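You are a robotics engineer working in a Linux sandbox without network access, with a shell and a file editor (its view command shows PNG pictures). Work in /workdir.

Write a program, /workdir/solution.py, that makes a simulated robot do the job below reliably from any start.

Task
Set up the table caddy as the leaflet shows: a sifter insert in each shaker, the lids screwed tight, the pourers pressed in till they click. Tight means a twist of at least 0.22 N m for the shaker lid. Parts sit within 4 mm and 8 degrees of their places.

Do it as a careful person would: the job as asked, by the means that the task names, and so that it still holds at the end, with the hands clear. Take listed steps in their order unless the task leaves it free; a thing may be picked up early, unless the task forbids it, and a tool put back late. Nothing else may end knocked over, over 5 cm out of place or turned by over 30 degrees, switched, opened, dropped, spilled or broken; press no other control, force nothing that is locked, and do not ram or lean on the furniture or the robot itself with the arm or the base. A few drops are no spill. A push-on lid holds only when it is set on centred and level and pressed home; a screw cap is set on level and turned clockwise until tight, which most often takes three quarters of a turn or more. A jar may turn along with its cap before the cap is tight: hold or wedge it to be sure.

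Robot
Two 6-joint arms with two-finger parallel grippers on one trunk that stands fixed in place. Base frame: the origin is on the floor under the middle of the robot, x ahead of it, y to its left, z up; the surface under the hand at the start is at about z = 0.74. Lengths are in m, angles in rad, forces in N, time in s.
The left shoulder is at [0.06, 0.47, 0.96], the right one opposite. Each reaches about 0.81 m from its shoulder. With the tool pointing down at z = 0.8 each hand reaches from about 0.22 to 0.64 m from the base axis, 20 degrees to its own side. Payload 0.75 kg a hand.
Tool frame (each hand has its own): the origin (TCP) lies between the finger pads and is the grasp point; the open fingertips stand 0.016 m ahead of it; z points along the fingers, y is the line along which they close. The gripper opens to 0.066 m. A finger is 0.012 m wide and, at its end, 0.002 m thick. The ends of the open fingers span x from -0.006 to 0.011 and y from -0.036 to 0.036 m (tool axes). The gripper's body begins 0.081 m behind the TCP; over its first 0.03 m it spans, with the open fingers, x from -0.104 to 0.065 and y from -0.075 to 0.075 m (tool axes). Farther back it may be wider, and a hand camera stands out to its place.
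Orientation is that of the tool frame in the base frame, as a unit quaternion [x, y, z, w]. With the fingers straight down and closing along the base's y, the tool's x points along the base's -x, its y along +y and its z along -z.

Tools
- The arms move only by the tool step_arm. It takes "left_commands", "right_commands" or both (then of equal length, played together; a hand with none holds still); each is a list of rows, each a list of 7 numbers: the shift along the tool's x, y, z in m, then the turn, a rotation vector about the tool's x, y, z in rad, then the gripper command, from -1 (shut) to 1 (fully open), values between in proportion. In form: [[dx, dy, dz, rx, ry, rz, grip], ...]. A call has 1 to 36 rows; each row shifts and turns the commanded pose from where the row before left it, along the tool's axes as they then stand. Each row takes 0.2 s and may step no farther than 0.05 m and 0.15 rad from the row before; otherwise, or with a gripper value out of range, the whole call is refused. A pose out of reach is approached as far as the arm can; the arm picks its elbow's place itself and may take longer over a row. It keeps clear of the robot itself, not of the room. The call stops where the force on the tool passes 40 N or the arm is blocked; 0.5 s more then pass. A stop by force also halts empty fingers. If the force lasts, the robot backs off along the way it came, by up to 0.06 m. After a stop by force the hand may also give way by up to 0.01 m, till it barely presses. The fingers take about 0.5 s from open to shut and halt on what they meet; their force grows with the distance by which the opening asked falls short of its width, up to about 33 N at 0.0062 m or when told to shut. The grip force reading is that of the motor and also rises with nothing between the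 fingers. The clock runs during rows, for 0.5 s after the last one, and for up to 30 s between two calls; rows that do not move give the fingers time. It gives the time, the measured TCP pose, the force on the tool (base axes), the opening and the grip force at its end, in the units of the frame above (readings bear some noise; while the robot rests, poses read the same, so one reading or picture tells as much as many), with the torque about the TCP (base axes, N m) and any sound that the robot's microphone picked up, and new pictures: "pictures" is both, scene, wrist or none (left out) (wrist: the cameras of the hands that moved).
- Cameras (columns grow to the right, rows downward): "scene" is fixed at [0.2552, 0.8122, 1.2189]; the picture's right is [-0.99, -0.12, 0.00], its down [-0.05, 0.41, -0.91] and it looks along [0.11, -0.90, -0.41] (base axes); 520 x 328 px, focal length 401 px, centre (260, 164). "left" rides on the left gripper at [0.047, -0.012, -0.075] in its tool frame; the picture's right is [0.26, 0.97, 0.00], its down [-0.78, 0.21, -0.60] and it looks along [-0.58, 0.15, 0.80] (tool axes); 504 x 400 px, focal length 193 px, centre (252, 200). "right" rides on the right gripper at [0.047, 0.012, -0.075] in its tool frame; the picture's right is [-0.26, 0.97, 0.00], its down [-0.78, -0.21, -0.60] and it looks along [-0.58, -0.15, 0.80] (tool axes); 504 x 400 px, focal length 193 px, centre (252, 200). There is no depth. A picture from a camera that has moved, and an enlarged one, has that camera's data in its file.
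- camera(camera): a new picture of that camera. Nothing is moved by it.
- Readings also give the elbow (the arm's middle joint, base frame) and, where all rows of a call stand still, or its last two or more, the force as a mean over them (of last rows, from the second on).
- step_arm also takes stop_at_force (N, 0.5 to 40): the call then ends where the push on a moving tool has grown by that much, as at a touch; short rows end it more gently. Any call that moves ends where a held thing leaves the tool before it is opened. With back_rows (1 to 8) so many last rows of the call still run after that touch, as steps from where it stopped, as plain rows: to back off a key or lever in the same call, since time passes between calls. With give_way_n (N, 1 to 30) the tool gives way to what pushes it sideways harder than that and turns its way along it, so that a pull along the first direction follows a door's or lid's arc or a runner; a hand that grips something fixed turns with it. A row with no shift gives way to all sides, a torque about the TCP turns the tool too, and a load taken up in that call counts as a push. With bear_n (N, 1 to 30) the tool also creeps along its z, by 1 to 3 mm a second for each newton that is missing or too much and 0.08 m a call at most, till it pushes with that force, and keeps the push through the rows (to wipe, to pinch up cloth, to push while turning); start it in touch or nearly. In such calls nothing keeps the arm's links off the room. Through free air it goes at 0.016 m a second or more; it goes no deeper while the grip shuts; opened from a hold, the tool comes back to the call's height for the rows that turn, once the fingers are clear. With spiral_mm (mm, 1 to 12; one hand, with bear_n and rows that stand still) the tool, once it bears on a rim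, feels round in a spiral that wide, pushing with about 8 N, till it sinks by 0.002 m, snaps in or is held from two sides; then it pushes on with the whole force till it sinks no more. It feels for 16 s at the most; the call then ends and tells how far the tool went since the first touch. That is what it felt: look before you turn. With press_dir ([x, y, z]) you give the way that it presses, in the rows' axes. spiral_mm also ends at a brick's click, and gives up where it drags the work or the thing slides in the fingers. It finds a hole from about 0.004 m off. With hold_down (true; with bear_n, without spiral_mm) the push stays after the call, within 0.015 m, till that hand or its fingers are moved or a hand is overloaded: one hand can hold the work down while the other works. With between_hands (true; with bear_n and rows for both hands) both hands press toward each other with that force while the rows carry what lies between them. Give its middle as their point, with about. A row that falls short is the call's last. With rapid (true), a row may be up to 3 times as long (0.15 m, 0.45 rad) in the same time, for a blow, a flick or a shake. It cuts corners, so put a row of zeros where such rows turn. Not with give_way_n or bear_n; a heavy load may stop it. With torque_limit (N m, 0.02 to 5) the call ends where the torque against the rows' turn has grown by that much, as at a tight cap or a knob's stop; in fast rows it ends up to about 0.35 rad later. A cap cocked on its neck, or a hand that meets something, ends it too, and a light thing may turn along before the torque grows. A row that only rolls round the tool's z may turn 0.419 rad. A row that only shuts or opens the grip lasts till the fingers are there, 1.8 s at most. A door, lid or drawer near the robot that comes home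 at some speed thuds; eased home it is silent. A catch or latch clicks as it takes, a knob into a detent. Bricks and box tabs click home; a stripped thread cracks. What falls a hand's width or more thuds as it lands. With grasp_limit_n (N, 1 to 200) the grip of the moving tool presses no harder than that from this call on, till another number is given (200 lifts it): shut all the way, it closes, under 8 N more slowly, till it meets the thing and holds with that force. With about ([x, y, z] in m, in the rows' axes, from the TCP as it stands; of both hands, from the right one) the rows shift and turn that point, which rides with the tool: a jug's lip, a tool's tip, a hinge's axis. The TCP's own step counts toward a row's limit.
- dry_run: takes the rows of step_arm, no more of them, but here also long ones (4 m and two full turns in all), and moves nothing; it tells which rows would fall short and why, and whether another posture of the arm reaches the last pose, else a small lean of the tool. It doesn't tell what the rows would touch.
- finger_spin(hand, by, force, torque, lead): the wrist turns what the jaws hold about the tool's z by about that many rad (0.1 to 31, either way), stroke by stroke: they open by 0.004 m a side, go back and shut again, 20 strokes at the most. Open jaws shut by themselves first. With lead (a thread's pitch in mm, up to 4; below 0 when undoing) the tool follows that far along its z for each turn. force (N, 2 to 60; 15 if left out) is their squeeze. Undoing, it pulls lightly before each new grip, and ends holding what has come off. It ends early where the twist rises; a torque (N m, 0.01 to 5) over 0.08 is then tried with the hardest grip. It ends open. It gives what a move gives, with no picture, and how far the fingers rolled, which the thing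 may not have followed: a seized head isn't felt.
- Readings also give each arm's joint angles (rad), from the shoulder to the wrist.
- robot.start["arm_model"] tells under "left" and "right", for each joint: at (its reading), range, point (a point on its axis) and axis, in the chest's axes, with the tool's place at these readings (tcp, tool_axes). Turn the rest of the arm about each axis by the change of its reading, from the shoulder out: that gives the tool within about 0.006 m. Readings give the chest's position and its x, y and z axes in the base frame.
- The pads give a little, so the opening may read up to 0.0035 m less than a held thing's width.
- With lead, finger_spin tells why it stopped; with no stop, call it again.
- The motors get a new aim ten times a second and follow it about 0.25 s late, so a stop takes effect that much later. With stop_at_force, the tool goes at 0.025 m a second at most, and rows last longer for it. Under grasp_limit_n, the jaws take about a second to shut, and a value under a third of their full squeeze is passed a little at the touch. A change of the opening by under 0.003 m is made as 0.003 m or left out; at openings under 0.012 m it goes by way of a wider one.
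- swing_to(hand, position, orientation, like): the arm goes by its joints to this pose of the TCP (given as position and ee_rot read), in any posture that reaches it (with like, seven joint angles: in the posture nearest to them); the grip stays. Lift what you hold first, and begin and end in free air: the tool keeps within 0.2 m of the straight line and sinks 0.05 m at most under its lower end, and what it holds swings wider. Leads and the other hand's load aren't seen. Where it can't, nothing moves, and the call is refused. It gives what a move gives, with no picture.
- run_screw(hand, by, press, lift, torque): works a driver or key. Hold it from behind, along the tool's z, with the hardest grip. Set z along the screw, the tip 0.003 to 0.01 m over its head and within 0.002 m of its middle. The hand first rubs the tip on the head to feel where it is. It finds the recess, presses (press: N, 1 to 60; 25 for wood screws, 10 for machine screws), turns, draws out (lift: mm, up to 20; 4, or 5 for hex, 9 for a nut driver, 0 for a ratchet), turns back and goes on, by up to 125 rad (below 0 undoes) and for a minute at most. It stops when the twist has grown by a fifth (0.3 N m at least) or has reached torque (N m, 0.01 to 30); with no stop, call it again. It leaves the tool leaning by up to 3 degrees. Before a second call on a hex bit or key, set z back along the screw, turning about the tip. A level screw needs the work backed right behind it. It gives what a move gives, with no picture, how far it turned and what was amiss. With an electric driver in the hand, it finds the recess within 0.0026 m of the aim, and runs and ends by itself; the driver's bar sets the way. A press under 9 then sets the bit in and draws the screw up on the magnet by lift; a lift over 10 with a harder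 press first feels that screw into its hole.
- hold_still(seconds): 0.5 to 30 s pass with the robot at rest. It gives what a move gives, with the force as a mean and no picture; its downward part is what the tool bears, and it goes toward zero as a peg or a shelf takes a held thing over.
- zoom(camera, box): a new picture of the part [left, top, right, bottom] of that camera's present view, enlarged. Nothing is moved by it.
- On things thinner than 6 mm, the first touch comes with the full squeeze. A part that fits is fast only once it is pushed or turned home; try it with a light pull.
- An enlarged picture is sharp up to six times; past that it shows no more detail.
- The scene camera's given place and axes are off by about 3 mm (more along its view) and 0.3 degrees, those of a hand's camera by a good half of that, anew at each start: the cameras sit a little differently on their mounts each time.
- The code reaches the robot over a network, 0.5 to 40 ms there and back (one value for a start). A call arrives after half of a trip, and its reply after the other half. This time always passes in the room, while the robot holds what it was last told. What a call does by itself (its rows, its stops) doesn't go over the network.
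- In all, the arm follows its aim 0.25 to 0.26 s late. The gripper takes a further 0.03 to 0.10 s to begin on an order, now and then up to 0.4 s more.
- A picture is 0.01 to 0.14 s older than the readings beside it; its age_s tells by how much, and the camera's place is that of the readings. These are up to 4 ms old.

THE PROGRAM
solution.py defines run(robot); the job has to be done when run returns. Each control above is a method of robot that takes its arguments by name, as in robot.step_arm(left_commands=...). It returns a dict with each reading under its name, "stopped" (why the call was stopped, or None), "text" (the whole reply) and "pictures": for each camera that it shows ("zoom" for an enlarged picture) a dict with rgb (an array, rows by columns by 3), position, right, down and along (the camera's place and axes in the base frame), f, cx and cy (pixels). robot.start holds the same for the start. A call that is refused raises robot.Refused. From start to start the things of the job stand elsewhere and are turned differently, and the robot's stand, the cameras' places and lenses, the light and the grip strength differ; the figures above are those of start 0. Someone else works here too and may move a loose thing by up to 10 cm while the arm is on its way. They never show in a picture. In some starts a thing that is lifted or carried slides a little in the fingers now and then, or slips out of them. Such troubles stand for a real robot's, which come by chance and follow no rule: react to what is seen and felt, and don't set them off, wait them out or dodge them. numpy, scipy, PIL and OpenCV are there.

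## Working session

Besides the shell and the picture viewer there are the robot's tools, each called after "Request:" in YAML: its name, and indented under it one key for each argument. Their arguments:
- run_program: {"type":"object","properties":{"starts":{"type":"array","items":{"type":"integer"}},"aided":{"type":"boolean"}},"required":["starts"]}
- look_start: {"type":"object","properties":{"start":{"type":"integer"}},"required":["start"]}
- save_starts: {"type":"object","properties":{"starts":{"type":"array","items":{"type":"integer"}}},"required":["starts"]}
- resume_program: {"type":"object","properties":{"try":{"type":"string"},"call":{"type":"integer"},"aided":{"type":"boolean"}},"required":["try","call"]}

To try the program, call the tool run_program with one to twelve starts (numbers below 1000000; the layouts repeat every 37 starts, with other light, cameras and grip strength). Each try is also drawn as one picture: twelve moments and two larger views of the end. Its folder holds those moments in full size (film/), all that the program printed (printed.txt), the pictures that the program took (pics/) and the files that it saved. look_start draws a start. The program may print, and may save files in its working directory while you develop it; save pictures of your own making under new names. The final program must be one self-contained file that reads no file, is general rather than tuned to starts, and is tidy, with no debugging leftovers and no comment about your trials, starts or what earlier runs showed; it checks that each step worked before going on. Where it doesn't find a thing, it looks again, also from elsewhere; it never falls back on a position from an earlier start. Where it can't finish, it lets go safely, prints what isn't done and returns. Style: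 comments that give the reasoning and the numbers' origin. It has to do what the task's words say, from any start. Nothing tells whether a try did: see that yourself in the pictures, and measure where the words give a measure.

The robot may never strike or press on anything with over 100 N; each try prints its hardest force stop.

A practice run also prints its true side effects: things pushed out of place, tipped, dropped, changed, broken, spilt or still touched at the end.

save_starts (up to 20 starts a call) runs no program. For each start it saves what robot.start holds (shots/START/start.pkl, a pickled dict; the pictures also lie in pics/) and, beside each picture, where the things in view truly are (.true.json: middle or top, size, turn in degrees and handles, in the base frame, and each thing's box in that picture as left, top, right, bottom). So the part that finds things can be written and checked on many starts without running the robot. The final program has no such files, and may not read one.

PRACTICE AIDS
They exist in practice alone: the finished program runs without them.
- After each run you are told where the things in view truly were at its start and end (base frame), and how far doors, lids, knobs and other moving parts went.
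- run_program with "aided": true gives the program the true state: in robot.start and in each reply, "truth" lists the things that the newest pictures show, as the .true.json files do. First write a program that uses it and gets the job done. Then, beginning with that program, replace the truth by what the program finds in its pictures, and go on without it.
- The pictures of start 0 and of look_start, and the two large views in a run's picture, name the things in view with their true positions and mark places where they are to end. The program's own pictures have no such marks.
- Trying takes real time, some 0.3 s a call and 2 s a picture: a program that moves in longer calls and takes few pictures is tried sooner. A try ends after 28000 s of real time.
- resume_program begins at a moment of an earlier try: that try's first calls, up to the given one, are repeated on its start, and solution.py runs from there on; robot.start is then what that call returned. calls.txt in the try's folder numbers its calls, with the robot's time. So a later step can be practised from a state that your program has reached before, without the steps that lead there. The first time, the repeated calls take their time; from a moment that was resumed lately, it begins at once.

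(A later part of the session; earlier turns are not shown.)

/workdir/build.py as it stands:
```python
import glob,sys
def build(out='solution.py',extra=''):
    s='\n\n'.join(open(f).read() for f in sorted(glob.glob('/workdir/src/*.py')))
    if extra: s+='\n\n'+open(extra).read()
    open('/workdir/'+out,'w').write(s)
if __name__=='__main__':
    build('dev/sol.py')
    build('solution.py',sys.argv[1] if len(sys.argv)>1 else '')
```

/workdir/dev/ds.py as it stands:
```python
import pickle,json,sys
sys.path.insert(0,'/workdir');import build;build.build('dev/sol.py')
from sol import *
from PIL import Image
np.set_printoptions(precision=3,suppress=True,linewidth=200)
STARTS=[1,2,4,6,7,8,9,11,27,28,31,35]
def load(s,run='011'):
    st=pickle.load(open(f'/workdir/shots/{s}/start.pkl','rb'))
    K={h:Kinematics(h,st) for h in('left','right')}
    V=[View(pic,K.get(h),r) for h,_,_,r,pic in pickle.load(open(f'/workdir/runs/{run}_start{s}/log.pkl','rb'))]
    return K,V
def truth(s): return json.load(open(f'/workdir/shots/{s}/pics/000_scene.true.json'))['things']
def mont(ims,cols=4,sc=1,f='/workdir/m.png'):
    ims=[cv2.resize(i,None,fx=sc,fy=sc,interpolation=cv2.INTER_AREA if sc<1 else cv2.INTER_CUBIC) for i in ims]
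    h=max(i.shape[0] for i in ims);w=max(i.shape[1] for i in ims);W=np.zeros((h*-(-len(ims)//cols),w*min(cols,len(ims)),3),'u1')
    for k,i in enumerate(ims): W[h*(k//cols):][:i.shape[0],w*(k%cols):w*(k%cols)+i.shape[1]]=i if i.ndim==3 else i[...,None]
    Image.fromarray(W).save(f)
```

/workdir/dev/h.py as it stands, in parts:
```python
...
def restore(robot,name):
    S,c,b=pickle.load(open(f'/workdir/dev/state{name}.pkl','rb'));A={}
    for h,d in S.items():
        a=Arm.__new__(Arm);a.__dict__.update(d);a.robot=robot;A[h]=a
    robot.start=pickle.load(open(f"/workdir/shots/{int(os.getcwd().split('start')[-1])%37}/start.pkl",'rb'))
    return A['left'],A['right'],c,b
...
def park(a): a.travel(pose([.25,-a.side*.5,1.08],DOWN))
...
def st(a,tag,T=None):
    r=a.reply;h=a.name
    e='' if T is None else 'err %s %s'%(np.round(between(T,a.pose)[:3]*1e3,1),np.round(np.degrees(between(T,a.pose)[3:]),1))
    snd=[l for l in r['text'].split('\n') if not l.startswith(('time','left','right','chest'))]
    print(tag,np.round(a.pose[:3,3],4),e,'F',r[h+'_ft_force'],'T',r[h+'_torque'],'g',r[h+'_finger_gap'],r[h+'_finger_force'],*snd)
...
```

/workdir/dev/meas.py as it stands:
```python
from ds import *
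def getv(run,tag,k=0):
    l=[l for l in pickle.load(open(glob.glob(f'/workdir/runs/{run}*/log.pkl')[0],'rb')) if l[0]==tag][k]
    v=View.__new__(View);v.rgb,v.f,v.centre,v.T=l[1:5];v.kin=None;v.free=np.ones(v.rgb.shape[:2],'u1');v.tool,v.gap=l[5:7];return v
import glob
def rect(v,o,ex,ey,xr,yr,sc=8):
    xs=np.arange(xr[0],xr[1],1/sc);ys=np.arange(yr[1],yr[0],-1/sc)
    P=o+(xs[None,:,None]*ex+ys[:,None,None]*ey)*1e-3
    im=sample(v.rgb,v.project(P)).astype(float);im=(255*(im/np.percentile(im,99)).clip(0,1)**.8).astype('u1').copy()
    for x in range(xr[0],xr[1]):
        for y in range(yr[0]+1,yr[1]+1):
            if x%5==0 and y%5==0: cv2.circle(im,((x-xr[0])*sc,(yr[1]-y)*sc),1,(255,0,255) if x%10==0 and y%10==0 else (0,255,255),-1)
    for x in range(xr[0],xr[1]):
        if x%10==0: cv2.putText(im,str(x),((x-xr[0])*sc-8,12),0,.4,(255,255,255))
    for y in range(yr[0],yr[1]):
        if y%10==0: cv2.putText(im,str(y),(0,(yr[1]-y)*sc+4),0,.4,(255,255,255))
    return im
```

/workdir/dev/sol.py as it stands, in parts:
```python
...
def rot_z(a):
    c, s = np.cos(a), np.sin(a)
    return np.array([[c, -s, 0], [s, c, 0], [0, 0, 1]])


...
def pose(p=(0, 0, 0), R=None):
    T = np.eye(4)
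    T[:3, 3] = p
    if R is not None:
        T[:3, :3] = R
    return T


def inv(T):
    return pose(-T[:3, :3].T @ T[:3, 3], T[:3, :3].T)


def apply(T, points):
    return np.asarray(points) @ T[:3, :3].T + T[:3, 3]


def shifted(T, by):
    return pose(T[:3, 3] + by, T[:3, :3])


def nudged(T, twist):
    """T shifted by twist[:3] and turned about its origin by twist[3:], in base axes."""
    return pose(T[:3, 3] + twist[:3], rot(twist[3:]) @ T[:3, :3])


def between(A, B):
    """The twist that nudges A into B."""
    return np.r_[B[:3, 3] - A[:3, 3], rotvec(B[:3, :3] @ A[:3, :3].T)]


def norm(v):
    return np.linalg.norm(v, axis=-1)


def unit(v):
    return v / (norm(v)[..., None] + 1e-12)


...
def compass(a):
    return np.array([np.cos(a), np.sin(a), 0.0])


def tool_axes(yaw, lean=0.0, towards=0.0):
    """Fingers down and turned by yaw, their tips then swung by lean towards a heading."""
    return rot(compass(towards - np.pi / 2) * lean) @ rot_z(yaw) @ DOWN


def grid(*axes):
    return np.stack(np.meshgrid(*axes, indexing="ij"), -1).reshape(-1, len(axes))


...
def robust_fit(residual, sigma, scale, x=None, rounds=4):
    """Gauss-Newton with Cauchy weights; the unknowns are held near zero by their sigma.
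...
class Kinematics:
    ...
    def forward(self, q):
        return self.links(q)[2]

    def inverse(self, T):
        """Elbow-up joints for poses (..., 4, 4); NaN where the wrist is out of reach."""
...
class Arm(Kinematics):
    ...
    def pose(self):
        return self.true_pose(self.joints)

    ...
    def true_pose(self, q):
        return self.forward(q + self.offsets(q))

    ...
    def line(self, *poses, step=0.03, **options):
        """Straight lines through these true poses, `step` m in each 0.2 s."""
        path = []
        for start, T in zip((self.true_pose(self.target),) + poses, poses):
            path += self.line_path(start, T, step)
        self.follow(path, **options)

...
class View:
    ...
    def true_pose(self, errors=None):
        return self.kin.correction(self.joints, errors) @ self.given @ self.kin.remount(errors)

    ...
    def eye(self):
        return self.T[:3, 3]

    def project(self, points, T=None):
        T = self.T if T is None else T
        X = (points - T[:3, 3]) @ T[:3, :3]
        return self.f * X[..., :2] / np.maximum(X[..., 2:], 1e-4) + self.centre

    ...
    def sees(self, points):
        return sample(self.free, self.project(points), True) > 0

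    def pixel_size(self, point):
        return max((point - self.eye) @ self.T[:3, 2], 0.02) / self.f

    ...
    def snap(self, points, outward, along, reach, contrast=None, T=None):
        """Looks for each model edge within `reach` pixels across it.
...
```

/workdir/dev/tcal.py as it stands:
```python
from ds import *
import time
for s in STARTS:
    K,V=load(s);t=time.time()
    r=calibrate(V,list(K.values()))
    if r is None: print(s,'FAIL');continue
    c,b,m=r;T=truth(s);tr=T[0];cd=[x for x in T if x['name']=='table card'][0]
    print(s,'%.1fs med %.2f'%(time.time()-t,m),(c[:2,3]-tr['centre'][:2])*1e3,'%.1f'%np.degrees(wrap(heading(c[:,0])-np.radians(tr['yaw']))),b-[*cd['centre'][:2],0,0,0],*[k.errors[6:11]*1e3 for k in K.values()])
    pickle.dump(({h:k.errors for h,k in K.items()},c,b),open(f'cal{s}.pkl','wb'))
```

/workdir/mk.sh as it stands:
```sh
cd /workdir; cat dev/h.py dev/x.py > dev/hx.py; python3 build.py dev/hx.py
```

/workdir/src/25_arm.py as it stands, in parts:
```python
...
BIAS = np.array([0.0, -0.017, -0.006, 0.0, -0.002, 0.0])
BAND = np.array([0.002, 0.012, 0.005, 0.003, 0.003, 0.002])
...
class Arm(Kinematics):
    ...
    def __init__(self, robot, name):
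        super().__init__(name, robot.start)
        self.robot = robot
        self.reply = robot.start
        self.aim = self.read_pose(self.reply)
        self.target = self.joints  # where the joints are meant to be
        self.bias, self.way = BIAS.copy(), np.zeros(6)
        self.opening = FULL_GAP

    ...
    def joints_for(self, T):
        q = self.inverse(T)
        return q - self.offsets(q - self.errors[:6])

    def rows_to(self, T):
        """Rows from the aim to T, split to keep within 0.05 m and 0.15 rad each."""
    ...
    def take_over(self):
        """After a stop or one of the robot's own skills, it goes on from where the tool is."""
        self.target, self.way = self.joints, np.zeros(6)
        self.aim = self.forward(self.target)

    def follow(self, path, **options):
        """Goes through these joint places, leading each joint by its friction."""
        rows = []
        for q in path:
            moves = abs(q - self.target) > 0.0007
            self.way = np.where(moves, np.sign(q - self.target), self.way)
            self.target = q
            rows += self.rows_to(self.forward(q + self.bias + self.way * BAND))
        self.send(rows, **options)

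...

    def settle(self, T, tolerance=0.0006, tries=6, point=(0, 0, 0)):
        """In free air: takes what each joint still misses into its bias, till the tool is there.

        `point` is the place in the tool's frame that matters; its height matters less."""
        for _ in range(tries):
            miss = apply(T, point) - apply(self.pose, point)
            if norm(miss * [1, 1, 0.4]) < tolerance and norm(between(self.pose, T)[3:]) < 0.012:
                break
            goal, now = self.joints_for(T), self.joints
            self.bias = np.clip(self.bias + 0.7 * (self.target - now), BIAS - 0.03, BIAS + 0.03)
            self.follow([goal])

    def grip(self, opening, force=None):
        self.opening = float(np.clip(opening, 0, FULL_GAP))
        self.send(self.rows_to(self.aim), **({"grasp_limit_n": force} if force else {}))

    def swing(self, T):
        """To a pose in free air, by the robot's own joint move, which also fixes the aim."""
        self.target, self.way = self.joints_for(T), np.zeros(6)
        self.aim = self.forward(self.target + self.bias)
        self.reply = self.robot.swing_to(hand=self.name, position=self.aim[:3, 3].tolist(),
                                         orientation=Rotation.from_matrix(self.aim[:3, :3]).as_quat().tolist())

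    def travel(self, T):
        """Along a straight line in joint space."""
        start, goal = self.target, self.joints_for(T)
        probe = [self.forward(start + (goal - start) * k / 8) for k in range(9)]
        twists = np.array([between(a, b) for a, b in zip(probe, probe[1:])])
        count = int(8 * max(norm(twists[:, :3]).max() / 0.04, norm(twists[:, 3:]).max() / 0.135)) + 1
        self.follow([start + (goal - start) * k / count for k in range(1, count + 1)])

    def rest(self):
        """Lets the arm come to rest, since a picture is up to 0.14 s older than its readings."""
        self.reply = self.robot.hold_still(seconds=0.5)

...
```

View /workdir/m.png

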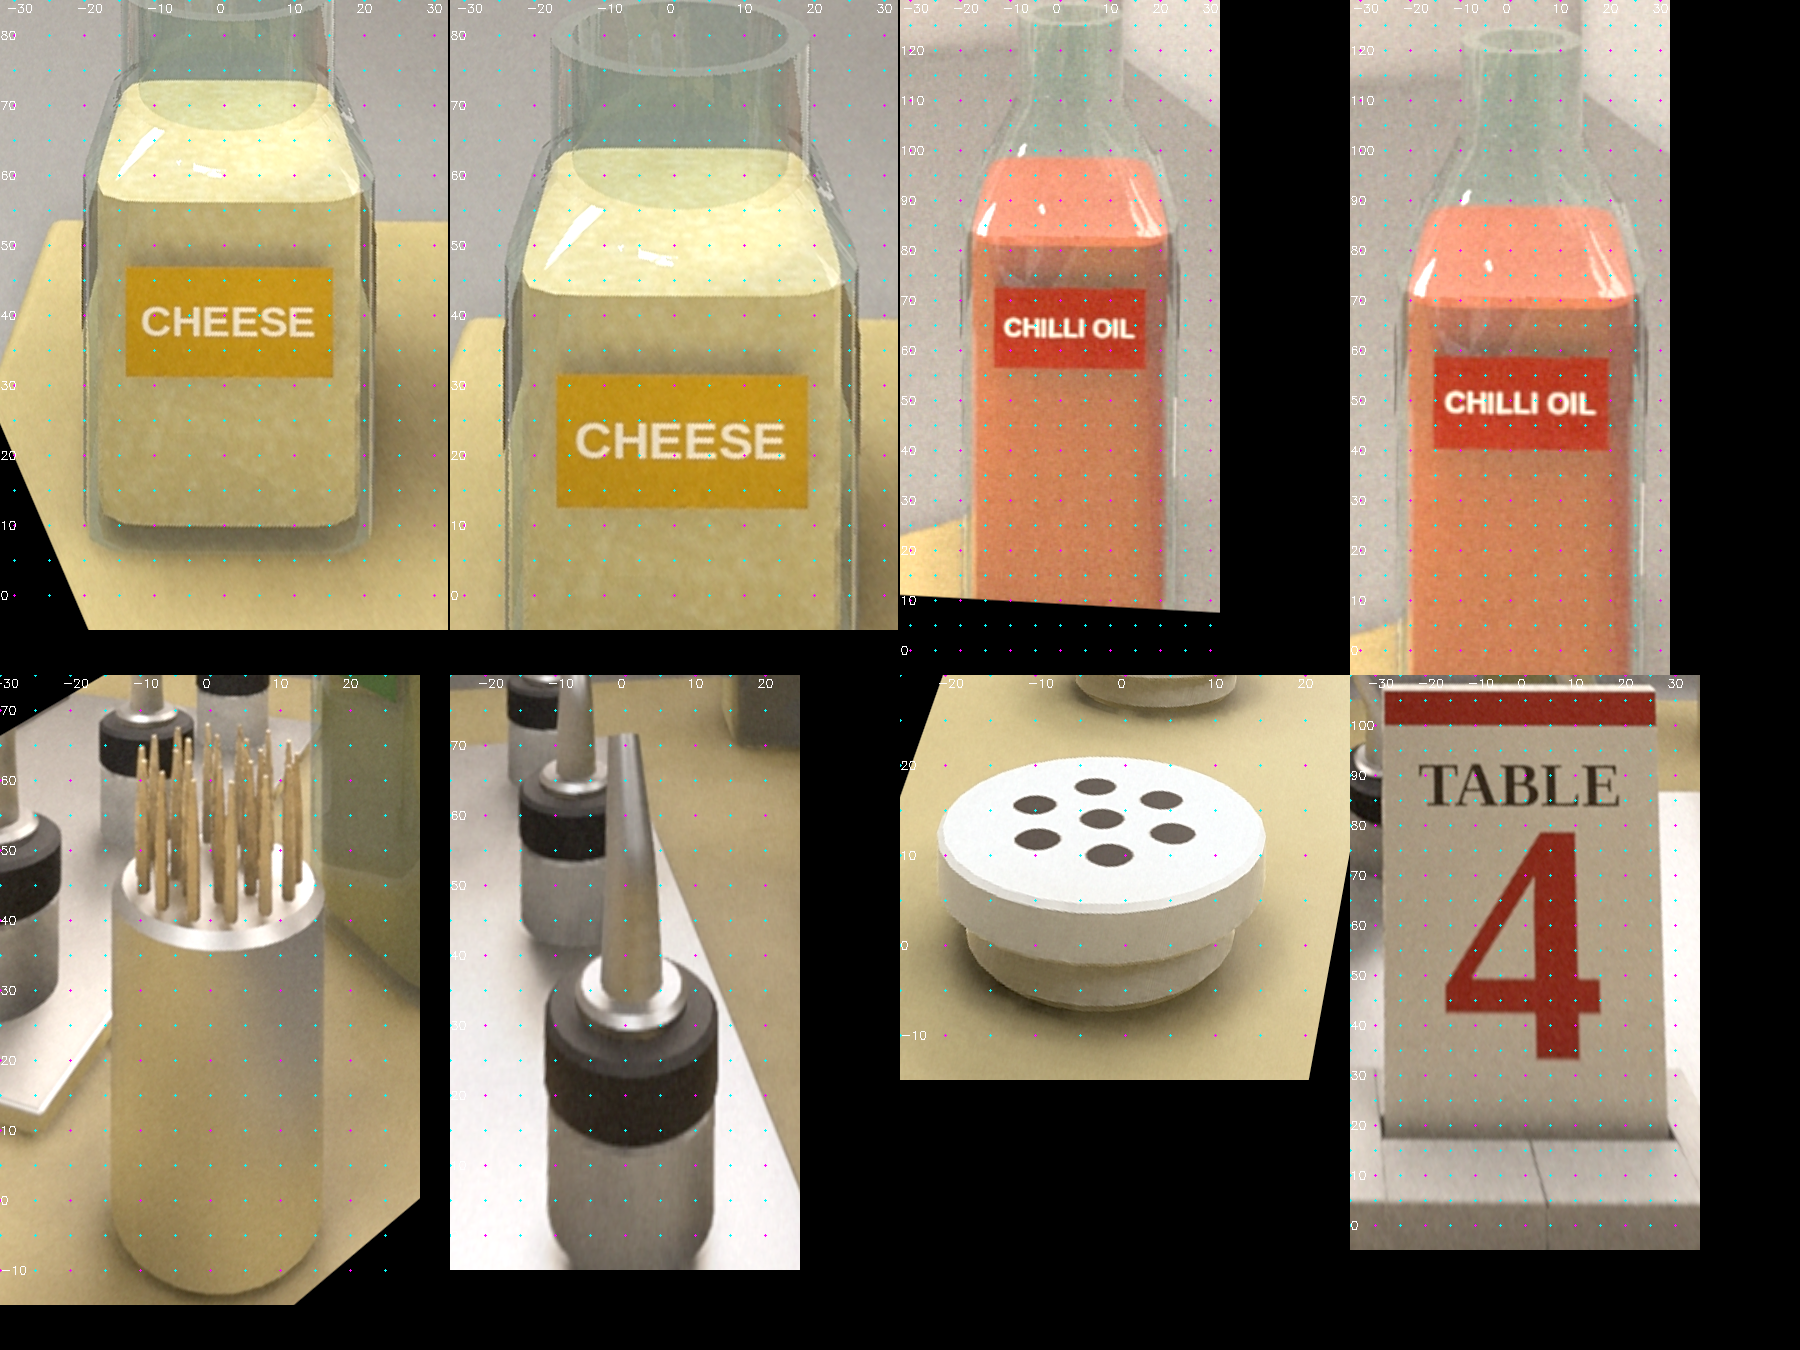

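```bash
cd /workdir/dev && python3 tcal.py >/dev/null; cat > t1.py <<'E'
from ds import *
import glob
def loadc(s):
    K,V=load(s);e,c,b=pickle.load(open(f'cal{s}.pkl','rb'))
    for h in K:K[h].errors=e[h]
    V=[v for v in V if v.kin]
    for v in V:v.T=v.true_pose()
    return K,V,c,b
ims=[]
names=['chilli flakes','oregano','cheese','salt','olive','chilli oil','vinegar','toothpick','lid','insert']
for s in (1,2,7,27,28,31):
    K,V,c,b=loadc(s);T=truth(s)
    for k in (0,3):
      for n in names:
        t=[x for x in T if n in x['name']][0];p=np.array(t['centre'])
        vs=sorted([v for v in V if v.sees(p+grid([-.02,.02],[-.02,.02],[0,.03])).all()],key=lambda v:norm(v.eye-p))
        if len(vs)<=k: ims.append(np.zeros((120,120,3),'u1'));continue
        v=vs[k];uv=v.project(p);h=int(.075/v.pixel_size(p)*(1 if n in names[:7] else .6))
        ims.append(cv2.resize(cv2.getRectSubPix(v.rgb,(2*h,2*h),tuple(map(float,uv))),(130,130),interpolation=cv2.INTER_CUBIC))
mont(ims,10,1)
E
python3 t1.py; sed -n '/^def loadc/,/return K,V,c,b/p' t1.py | sed "s#f'cal#f'/workdir/dev/cal#" >> ds.py
```

```text
(no output)
```

View /workdir/m.png

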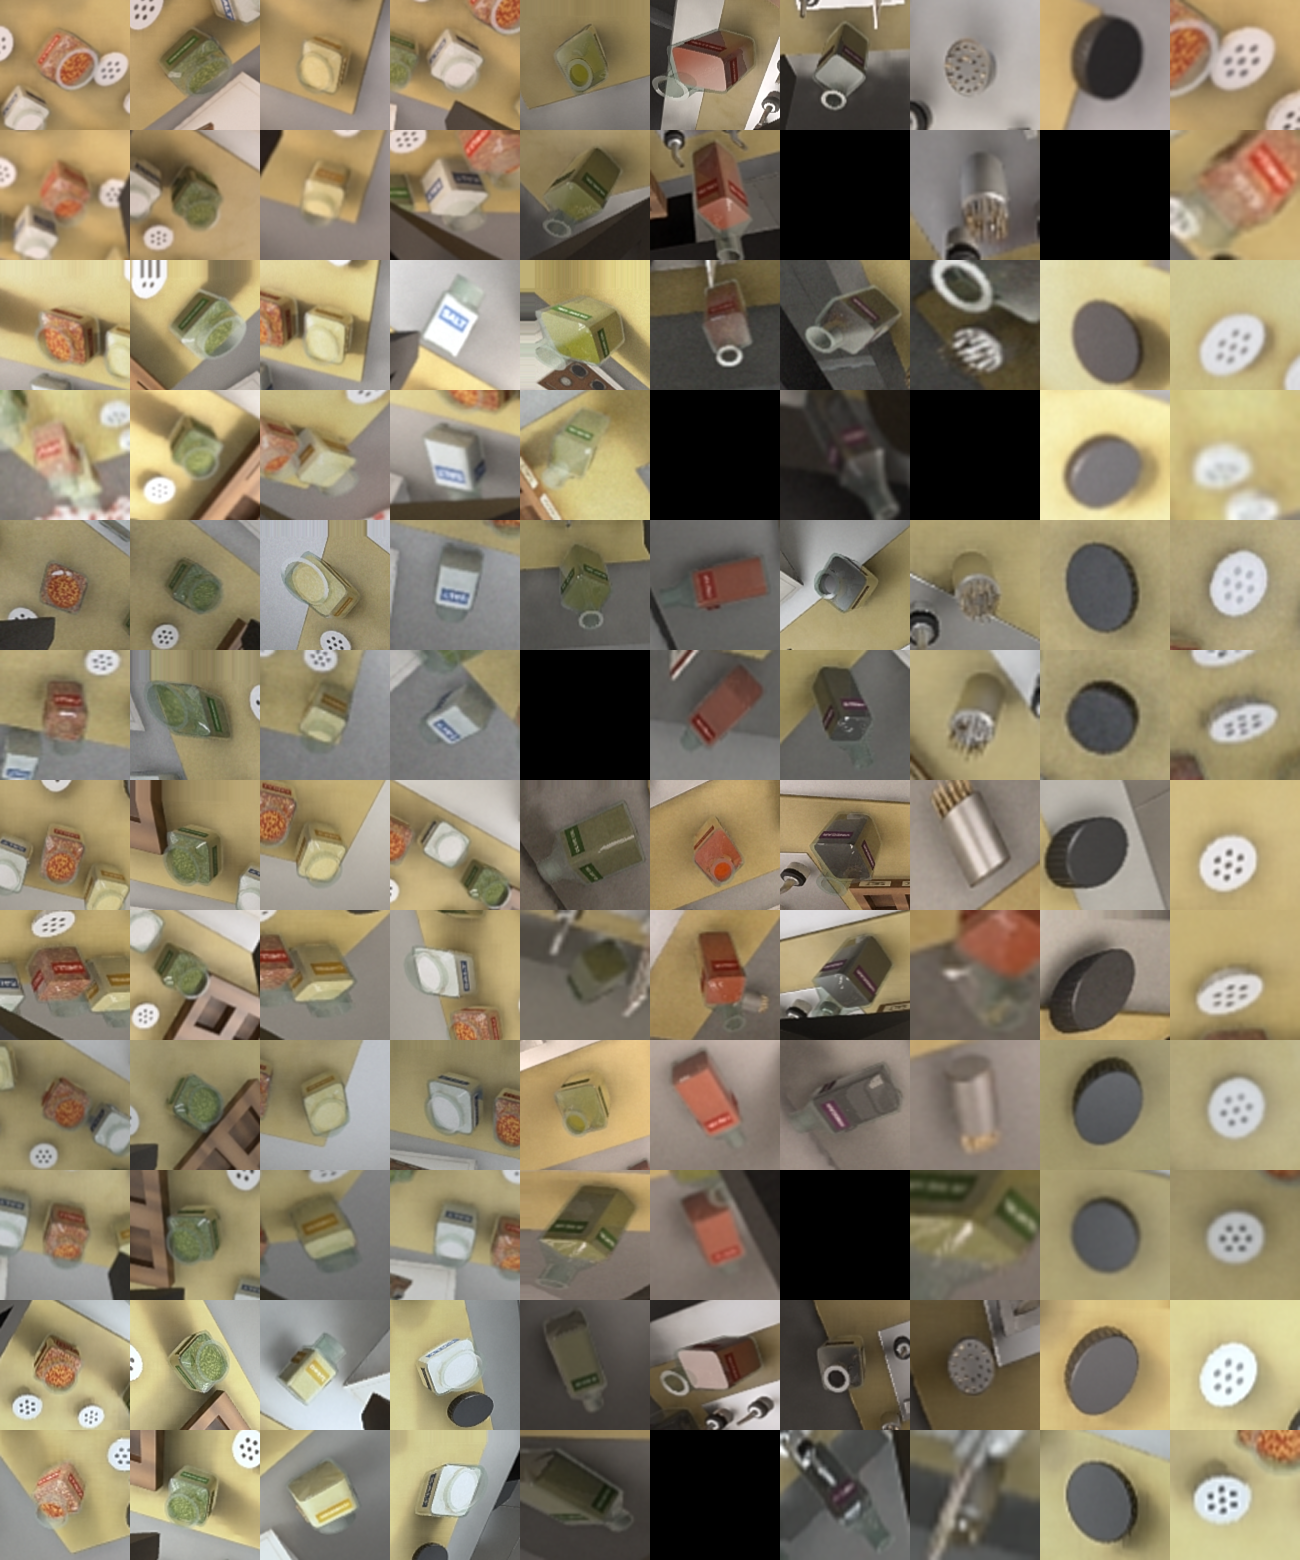

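```bash
cd /workdir && cat > src/50_shapes.py <<'E'
# ---------------------------------------------------------------- the parts' shapes
# A shape is a list of short edge pieces. Its frame lies in the middle of its foot, z up.
# Measures are in mm here, taken from close pictures of the parts.

def ring(radius, count=20):
    a = np.arange(count) * 2 * np.pi / count
    return np.c_[np.cos(a), np.sin(a)] * radius * 2 / (1 + np.cos(np.pi / count))


def square(half, corner):
    """A square with rounded corners."""
    return np.array([(half - corner) * np.sqrt(2) * compass((k + 0.5) * np.pi / 2)[:2]
                     + corner * compass((k + j / 2) * np.pi / 2)[:2] for k in range(4) for j in range(3)])


def edge(a, b, normal, outward, paint, weight, beyond=None):
    """Pieces of about 9 mm. A face's edge shows while the face does; the edge between two
    faces of a round wall (`beyond` is the second) shows where it is the wall's outline."""
    count = max(1, int(round(norm(b - a) / 9)))
    return [(a + (b - a) * (k + 0.5) / count, unit(b - a), normal, outward,
             np.zeros(3) if beyond is None else beyond, paint, weight * norm(b - a) / count)
            for k in range(count)]


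def face(corners, paint, weight=1.0, hole=False):
    """A flat face or a mark on one; its corners go anticlockwise seen from outside."""
    corners = np.array(corners, float)
    following = np.roll(corners, -1, 0)
    normal = unit(np.cross(corners, following).sum(0))
    return sum((edge(a, b, normal, np.cross(unit(b - a), normal) * (-1 if hole else 1), paint, weight)
                for a, b in zip(corners, following)), [])


def level(outline, z):
    return np.c_[outline, np.full(len(outline), z)]


def wall(low, high, paint, weight=1.0, rims=(True, True)):
    """The wall between two outlines."""
    along = unit(np.roll(low, -1, 0) - low)
    normals = unit(np.cross(along, high - low))
    pieces = []
    for k, n in enumerate(normals):
        j, rise = (k + 1) % len(low), np.cross(n, along[k])
        pieces += edge(low[k], high[k], n, unit(n + normals[k - 1]), paint, weight, normals[k - 1])
        if rims[0]:
            pieces += edge(low[k], low[j], n, -rise, paint, weight)
        if rims[1]:
            pieces += edge(high[k], high[j], n, rise, paint, weight)
    return pieces


def block(outline, z0, z1, paint, top=None, weight=1.0):
    low, high = level(outline, z0), level(outline, z1)
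    return (wall(low, high, paint, weight, (True, False)) + face(high, top or paint, weight)
            + face(low[::-1], paint, weight))


def marks(outline, distance, sides, paint, weight):
    """The same mark (across, up) on several upright sides."""
    return sum((face(np.c_[np.full(len(outline), distance), outline] @ rot_z(a).T, paint, weight)
                for a in np.arange(sides) * 2 * np.pi / sides), [])


def bottle(label, contents, label_z, filled, shoulder, neck_z, height, neck, bore, size=(15.3, 8.1), inner=20.5, floor=3.0):
    w, h = size
    body = square(22.5, 4)
    return (marks([(-w, label_z - h), (w, label_z - h), (w, label_z + h), (-w, label_z + h)], 22.6, 4, label, 2.0)
            + block(square(inner, 3.5), floor, filled, contents, weight=0.6)
            + wall(level(body, 0), level(body, shoulder), "glass", 0.15, (True, False))
            + wall(level(ring(neck), neck_z), level(ring(neck), height), "glass", 0.3, (False, False))
            + face(level(ring(neck), height), "glass", 0.3) + face(level(ring(bore), height), "glass", 0.3, True))


class Shape:
    def __init__(self, pieces):
        points, along, normal, outward, beyond, paints, weight = map(np.array, zip(*pieces))
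        self.points, self.weight = points / 1000, weight / 1000
        self.along, self.normal, self.outward, self.beyond = along, normal, outward, beyond
        self.paints = paints
        self.outline = beyond.any(1)

    def showing(self, eyes):
        """How plainly each piece shows from these places (n, 3) in the shape's frame."""
        sight = eyes[:, None] - self.points
        facing = (sight * self.normal).sum(-1) / norm(sight)
        turns_away = facing * (sight * self.beyond).sum(-1) < 0
        return np.where(self.outline, turns_away, np.clip((facing - 0.1) * 2.5, 0, 1))
E
cat > dev/fitshape.py <<'E'
from meas import *
def draw(v,sh,T,sc=1):
    im=cv2.resize((255*(v.rgb/np.percentile(v.rgb,99)).clip(0,1)**.8).astype('u1'),None,fx=sc,fy=sc,interpolation=cv2.INTER_CUBIC)
    w=sh.showing(apply(inv(T),v.eye)[None])[0]>0
    for p,t in zip(sh.points[w],sh.along[w]):
        a,b=(v.project(apply(T,[p-t*.001,p+t*.001]))+.5)*sc-.5
        cv2.line(im,tuple((a*16).astype(int)),tuple((b*16).astype(int)),(255,0,255),1,cv2.LINE_AA,4)
    return im
def fitshape(make,p0,sig,VT,reaches=(4,3,2,1.2,.8,.6),sp=(.004,.004,.004,.01,.01,.05)):
    p0=np.array(p0,float);n=len(p0);x=np.zeros(n+6*len(VT));sigma=np.r_[sig,np.tile(sp,len(VT))]
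    for reach in reaches:
        sh=Shape(make(*(p0+x[:n])));E=[]
        for i,(v,T0) in enumerate(VT):
            T=nudged(T0,x[n+6*i:][:6]);w=sh.showing(apply(inv(T),v.eye)[None])[0]>.3;idx=np.nonzero(w&v.sees(apply(T,sh.points)))[0]
            if reach>2.5: idx=idx[sh.paints[idx]!='glass']
            R=T[:3,:3].T;uv,nn,s=v.snap(apply(T,sh.points[idx]),sh.outward[idx]@R,sh.along[idx]@R,reach*1e-3/v.pixel_size(T[:3,3]));ok=s>.03
            E.append((idx[ok],uv[ok],nn[ok],v.pixel_size(T[:3,3])*1e3))
        # linearise the shape
        base=sh.points;D=[]
        for j in range(n):
            q=p0+x[:n];q[j]+=.003;P=Shape(make(*q)).points;D.append((P-base)/.003 if P.shape==base.shape else 0*base)
        D=np.array(D);x0=x[:n].copy()
        def res(x):
            P=base+np.tensordot(x[:n]-x0,D,1)
            return np.concatenate([((v.project(apply(nudged(T0,x[n+6*i:][:6]),P[e[0]]))-e[1])*e[2]).sum(1)*e[3] for i,((v,T0),e) in enumerate(zip(VT,E))])
        x,r,C=robust_fit(res,sigma,reach/4,x)
    print(np.round(p0+x[:n],2),'+-',np.round(np.sqrt(np.diag(C))[:n],2),'med %.2f'%np.median(abs(r)));print(np.round(x[n:].reshape(-1,6)*1e3,1))
    sh=Shape(make(*(p0+x[:n])));return [draw(v,sh,nudged(T0,x[n+6*i:][:6])) for i,(v,T0) in enumerate(VT)]
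E
cat > dev/t1.py <<'E'
from fitshape import *
c=pickle.load(open('state5.pkl','rb'))[1];off=np.r_[c[:2,3]-[.475,-.12],0]
P=lambda p,yaw:pose(np.array(p)+off,rot_z(np.radians(yaw)))
VT=[(getv('016','shaker'),P([.549,.275,.754],0)),(getv('014','pre'),P([.533,.068,.754],5)),(getv('014','at'),P([.533,.068,.754],5)),(getv('014','up'),P([.536,.067,.818],5)),(getv('014','low'),P([.435,-.085,.787],0)),(getv('014','lowR'),P([.435,-.085,.787],0))]
mk=lambda lz,f,neck,bore,w,h,inner,floor,H:bottle('a','b',lz,f,52,62,H,neck,bore,(w,h),inner,floor)
ims=fitshape(mk,[35,52,19,16,15.3,8.1,20.5,3,78],[2,2,1,1,1,1,1,1,.1],VT)
mont(ims,3)
E
cd dev; python3 t1.py
```

```text
[34.21 51.57 19.04 15.91 15.37  8.17 21.37  3.16 78.21] +- [0.06 0.07 0.03 0.04 0.04 0.03 0.02 0.08 0.07] med 0.14
[[  1.3  -0.7   1.    1.9  -4.9  -3.2]
 [  0.7  -1.9  -0.9   3.1   1.1  -5.4]
 [  1.   -2.1  -0.1  10.5   1.7 -11. ]
 [  0.9  -2.1   0.6   7.4  -7.8 -19.1]
 [  0.3  -1.4  -1.3  12.5  -0.4  -3. ]
 [  1.9   0.6  -0.2 -11.  -10.3 -31.3]]
```

View /workdir/m.png

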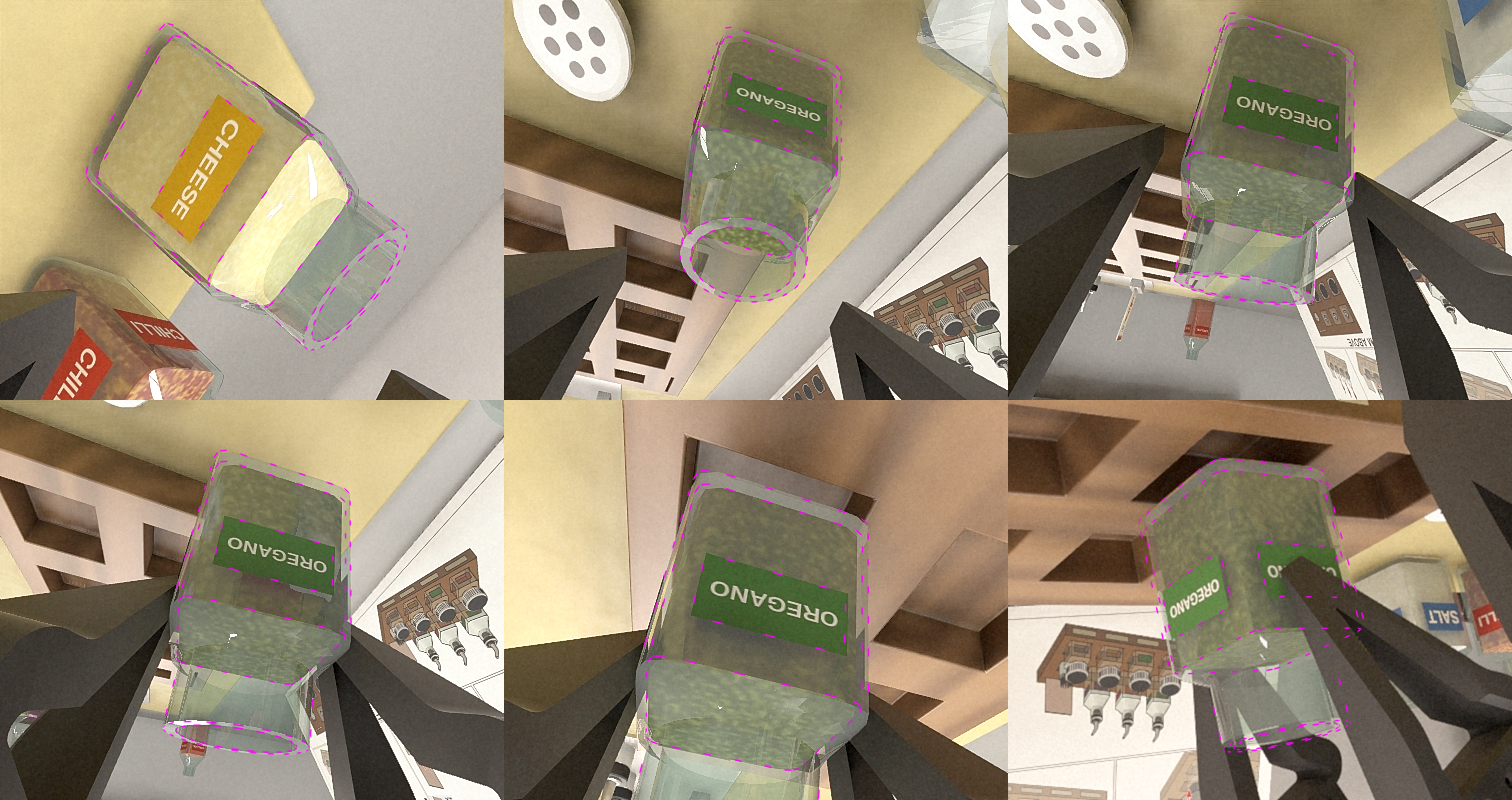

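```bash
cd /workdir && cat > dev/t1.py <<'E'
from fitshape import *
c=pickle.load(open('state5.pkl','rb'))[1];off=np.r_[c[:2,3]-[.475,-.12],0]
P=lambda p,yaw:pose(np.array(p)+off,rot_z(np.radians(yaw)))
ims=[]
T=P([.589,-.546,.754],162)@pose([-.002,.002,0])
mk=lambda lz,f,neck,bore,w,h,inner,floor,H:bottle('a','b',lz,f,85,106,H,neck,bore,(w,h),inner,floor)
ims+=fitshape(mk,[63,79,11.5,8.5,15.3,8.15,21.3,3,122],[2,2,1,1,.02,.02,.3,.1,.1],[(getv('016','cruet'),T),(getv('016','cruetneck'),T),(getv('009' if 0 else '016','pot'),P([.298,-.383,.754],-46))][:2],sp=(.004,.004,.002,.003,.003,.05))
mk=lambda r,H,ri:wall(level(ring(r),0),level(ring(r),H),'a')+face(level(ring(ri),H),'a')
ims+=fitshape(mk,[15,44,13.5],[.02,2,1],[(getv('016','pot'),P([.321,-.304,.754],0))],sp=(.004,.004,.002,.003,.003,.001))
mk=lambda r,z0,z1,r2,z2:wall(level(ring(r),z0),level(ring(r),z1),'a')+face(level(ring(r2),z2),'a')
ims+=fitshape(mk,[12,21,31,7.5,35],[1,2,2,1,2],[(getv('016','pourer'),P([.375,-.33,.754],0)),(getv('016','pot'),P([.375,-.33,.754],0)),(getv('016','tray'),P([.375,-.33,.754],0))],sp=(.002,.002,.0005,.003,.003,.001))
def mk(R,z0,rp,rt,rh,hole,a):
    return wall(level(ring(R),z0),level(ring(R),12.5),'a',rims=(True,False))+face(level(ring(rt),13),'a')+[e for e in wall(level(ring(rp),0),level(ring(rp),3),'a',rims=(True,False))]+sum((face(level(ring(hole,8)+ (k>0)*rh*compass(a+k*np.pi/3)[:2],13),'a',hole=True) for k in range(7)),[])
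ims+=fitshape(mk,[18,7,15,17.5,8,2.4,0],[.02,1,1,.5,1,1,.001],[(getv('016','insert'),P([.363,.272,.754],127)@pose([0,0,0])),(getv('014','pre'),P([.465,.071,.754],-90))],sp=(.004,.004,.002,.003,.003,.05),reaches=(3,2,2,1.5,1,.6,.4))
v=getv('016','tray');ims.append(rect(v,np.array([.41,-.41,.758])+off,np.array([0,-1,0]),np.array([1,0,0]),(-110,110),(-75,75),2))
mont(ims,3)
E
cd dev; python3 t1.py
```

```text
[ 62.89  78.99  12.32   8.78  15.3    8.15  20.59   3.   122.  ] +- [0.19 0.15 0.06 0.05 0.02 0.02 0.06 0.1  0.1 ] med 0.09
[[  1.1  -0.7  -0.4  -0.5  -2.2 -20.3]
 [ -0.6   0.3  -1.   -0.7  -3.3 -25.1]]
[15.   43.08 15.08] +- [0.02 0.21 0.07] med 0.04
[[-1.2  0.5  1.9  0.7 -3.2  0. ]]
[12.22 22.59 31.45  8.02 34.6 ] +- [0.07 0.63 0.58 0.04 0.57] med 0.08
[[-0.8 -0.2  0.1 -0.2 -0.9  0. ]
 [-1.5  0.4  0.1  0.3 -0.6  0. ]
 [-0.9  0.5 -0.1  0.6 -0.5  0. ]]
[18.    7.45 14.96 17.5   8.3   2.51  0.  ] +- [0.02 0.1  0.12 0.08 0.04 0.02 0.  ] med 0.05
[[ 1.1 -0.7 -1.1  1.5  1.3 13.5]
 [ 1.4  0.8  2.2  1.9 -0.2 -5.9]]
```

View /workdir/m.png

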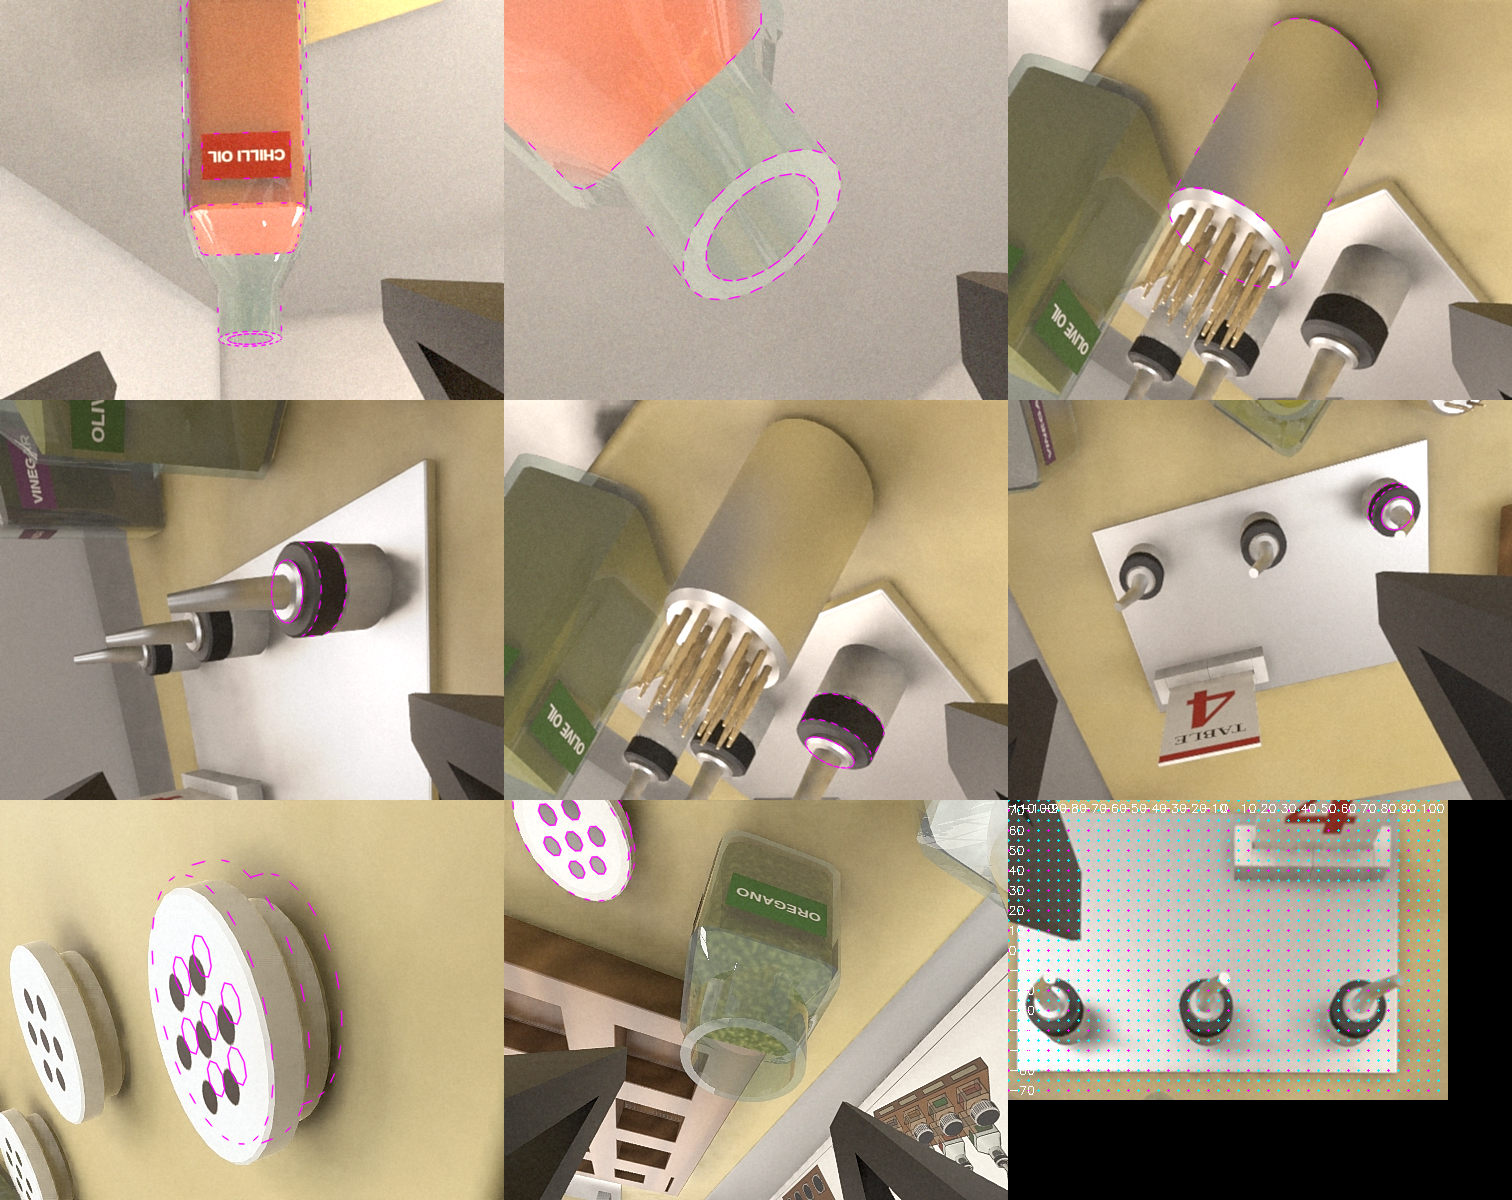

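```bash
cd /workdir
python3 - <<'E'
p='/workdir/src/25_arm.py';s=open(p).read()
s=s.replace("self.bias, self.way = BIAS.copy(), np.zeros(6)","self.lead, self.way = BIAS.copy(), np.zeros(6)  # aim minus target, and the last way")
s=s.replace('''            moves = abs(q - self.target) > 0.0007
            self.way = np.where(moves, np.sign(q - self.target), self.way)
            self.target = q
            rows += self.rows_to(self.forward(q + self.bias + self.way * BAND))''','''            way = np.where(abs(q - self.target) > 0.0007, np.sign(q - self.target), self.way)
            self.lead = np.where(way == self.way, self.lead, BIAS + way * BAND)
            self.target, self.way = q, way
            rows += self.rows_to(self.forward(q + self.lead))''')
a=s.index('    def settle');b=s.index('    def grip')
s=s[:a]+'''    def trim(self):
        """After a move in free air: what each joint still misses goes into its lead."""
        usual = BIAS + self.way * BAND
        self.lead = np.clip(self.lead + 0.6 * (self.target - self.joints), usual - 0.012, usual + 0.012)

    def jacobian(self, point):
        """How a point that rides with the tool shifts and turns with each joint."""
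        q = self.joints
        local = inv(self.pose) @ pose(point)
        return np.array([between(self.true_pose(q) @ local, self.true_pose(q + 1e-5 * e) @ local) / 1e-5
                         for e in np.eye(6)]).T

'''+s[b:]
s=s.replace("self.target, self.way = self.joints, np.zeros(6)","self.target, self.way, self.lead = self.joints, np.zeros(6), np.zeros(6)")
s=s.replace("self.target, self.way = self.joints_for(T), np.zeros(6)\n        self.aim = self.forward(self.target + self.bias)","self.target, self.way, self.lead = self.joints_for(T), np.zeros(6), BIAS.copy()\n        self.aim = self.forward(self.target + self.lead)")
open(p,'w').write(s)
p='/workdir/dev/h.py';s=open(p).read()
s=s.replace("a.robot=robot;A[h]=a","a.robot=robot;A[h]=a\n        if 'lead' not in d: a.lead=a.inverse(a.aim)-a.target")
open(p,'w').write(s)
E
cat > dev/x.py <<'E'
def run(robot):
    L,R,c,b=restore(robot,5);D=[]
    for a,T in ((L,pose([.44,.0,.768],tool_axes(-1.0,.5,-1.0))),(R,pose([.53,-.36,.768],tool_axes(1.2,0)))):
        a.opening=0;a.travel(shifted(T,[0,0,.15]));a.line(shifted(T,[0,0,.02]));a.line(T,step=.005)
        q0=a.joints;aim0=a.inverse(a.aim)
        for d in [(0,0,-.01),(0,0,-.02),(0,0,-.03),(0,0,-.04),(.01,0,-.04),(0,.01,-.04),(-.01,0,-.04),(0,-.01,-.04),(0,0,-.03),(0,0,-.015)]:
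            try: a.line(shifted(T,d),step=.005)
            except Stopped as e: print(e);st(a,'stop');break
            a.rest();r=a.reply;q=a.joints;J=np.array([between(a.forward(q),a.forward(q+1e-5*e))/1e-5 for e in np.eye(6)]).T
            lag=a.inverse(a.aim)-q;tau=-J.T@np.r_[r[a.name+'_ft_force'],r[a.name+'_torque']];D.append((lag,tau))
            print(np.round(lag*1e3).astype(int),np.round(tau,2),r[a.name+'_ft_force'],np.round((a.pose-T)[:3,3]*1e3,1))
        a.line(shifted(T,[0,0,.15]));park(a)
    pickle.dump(D,open('D.pkl','wb'))
E
sh mk.sh
```

```text
(no output)
```

Request:
resume_program:
  try: "013_start5"
  call: 71
  aided: true

```text
start 5: the program ran to its end; ended at 119 s after 18 calls; force stops 2, the hardest at 48 N; side effects: none; picture: runs/017_start5/film.png
truly, at the start (base frame, m): wooden caddy block middle [0.475, -0.12, 0.768], turned -90.0 degrees; chilli flakes shaker middle [0.545, 0.207, 0.793], turned -90.0 degrees; sifter insert middle [0.397, 0.196, 0.76], turned -77.0 degrees; oregano shaker middle [0.533, 0.068, 0.793], turned 95.0 degrees; sifter insert middle [0.465, 0.071, 0.76], turned -90.0 degrees; hard cheese shaker middle [0.545, 0.275, 0.793], turned -90.0 degrees; sifter insert middle [0.363, 0.272, 0.76], turned 127.0 degrees; salt shaker middle [0.57, 0.141, 0.793], turned 177.0 degrees; sifter insert middle [0.465, 0.139, 0.76], turned -90.0 degrees; olive oil cruet middle [0.298, -0.383, 0.815], turned -46.0 degrees; chilli oil cruet middle [0.589, -0.546, 0.815], turned 162.0 degrees; vinegar cruet middle [0.288, -0.504, 0.815], turned 82.0 degrees; toothpick pot middle [0.321, -0.304, 0.785], turned -113.0 degrees; table card middle [0.453, -0.45, 0.808], turned -90.0 degrees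; shaker lid middle [0.32, 0.023, 0.764], turned -127.0 degrees; shaker lid middle [0.277, -0.063, 0.761], turned 166.0 degrees
truly, at the end (base frame, m): wooden caddy block middle [0.476, -0.121, 0.768], turned -90.0 degrees; chilli flakes shaker middle [0.545, 0.207, 0.793], turned -90.0 degrees; sifter insert middle [0.397, 0.196, 0.76], turned -77.0 degrees; oregano shaker middle [0.533, 0.068, 0.793], turned 95.0 degrees; sifter insert middle [0.465, 0.071, 0.76], turned -90.0 degrees; hard cheese shaker middle [0.545, 0.275, 0.793], turned -90.0 degrees; sifter insert middle [0.363, 0.272, 0.76], turned 127.0 degrees; salt shaker middle [0.57, 0.141, 0.793], turned 177.0 degrees; sifter insert middle [0.465, 0.139, 0.76], turned -90.0 degrees; olive oil cruet middle [0.298, -0.383, 0.815], turned -46.0 degrees; chilli oil cruet middle [0.589, -0.546, 0.815], turned 162.0 degrees; vinegar cruet middle [0.288, -0.504, 0.815], turned 82.0 degrees; toothpick pot middle [0.321, -0.304, 0.785], turned -113.0 degrees; table card middle [0.453, -0.45, 0.808], turned -90.0 degrees; shaker lid middle [0.32, 0.023, 0.764], turned -127.0 degrees; shaker lid middle [0.277, -0.063, 0.761], turned 166.0 degrees
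[ 15  24   6 -12  -6  13] [ 0.32 10.46  3.01  0.08 -0.24 -0.02] [-7.9, 9.3, 21.1] [ -0.1 -14.5  13.7]
[ 13  39   8 -13  -1  19] [ 0.77 13.84  3.34  0.15 -0.63 -0.02] [-12.7, 14.3, 28.6] [  3.4 -17.1  13.5]
stopped in row 3 (left hand): the force on the tool passed its limit at 40 N (the readings are from after the stop); the commanded pose is now the measured one
stop [ 0.4419 -0.0197  0.7821]  F [-0.7, -0.3, 0.3] T [-0.04, -0.14, -0.04] g 0.0 0.0 stops so far: 1, the hardest at 40 N stopped in row 3 (left hand): the force on the tool passed its limit at 40 N (the readings are from after the stop); the commanded pose is now the measured one
[ -1  15   7   1 -37   0] [-0.16 10.46  1.76 -0.   -2.78  0.02] [-11.1, -2.4, 27.2] [0.1 1.8 1.6]
stopped in row 3 (right hand): the force on the tool passed its limit at 48 N (the readings are from after the stop); the commanded pose is now the measured one
stop [ 0.5301 -0.3578  0.7704]  F [-2.9, -0.6, 1.5] T [0.04, 0.03, -0.06] g 0.0 0.1 stops so far: 2, the hardest at 48 N stopped in row 3 (right hand): the force on the tool passed its limit at 48 N (the readings are from after the stop); the commanded pose is now the measured one
```

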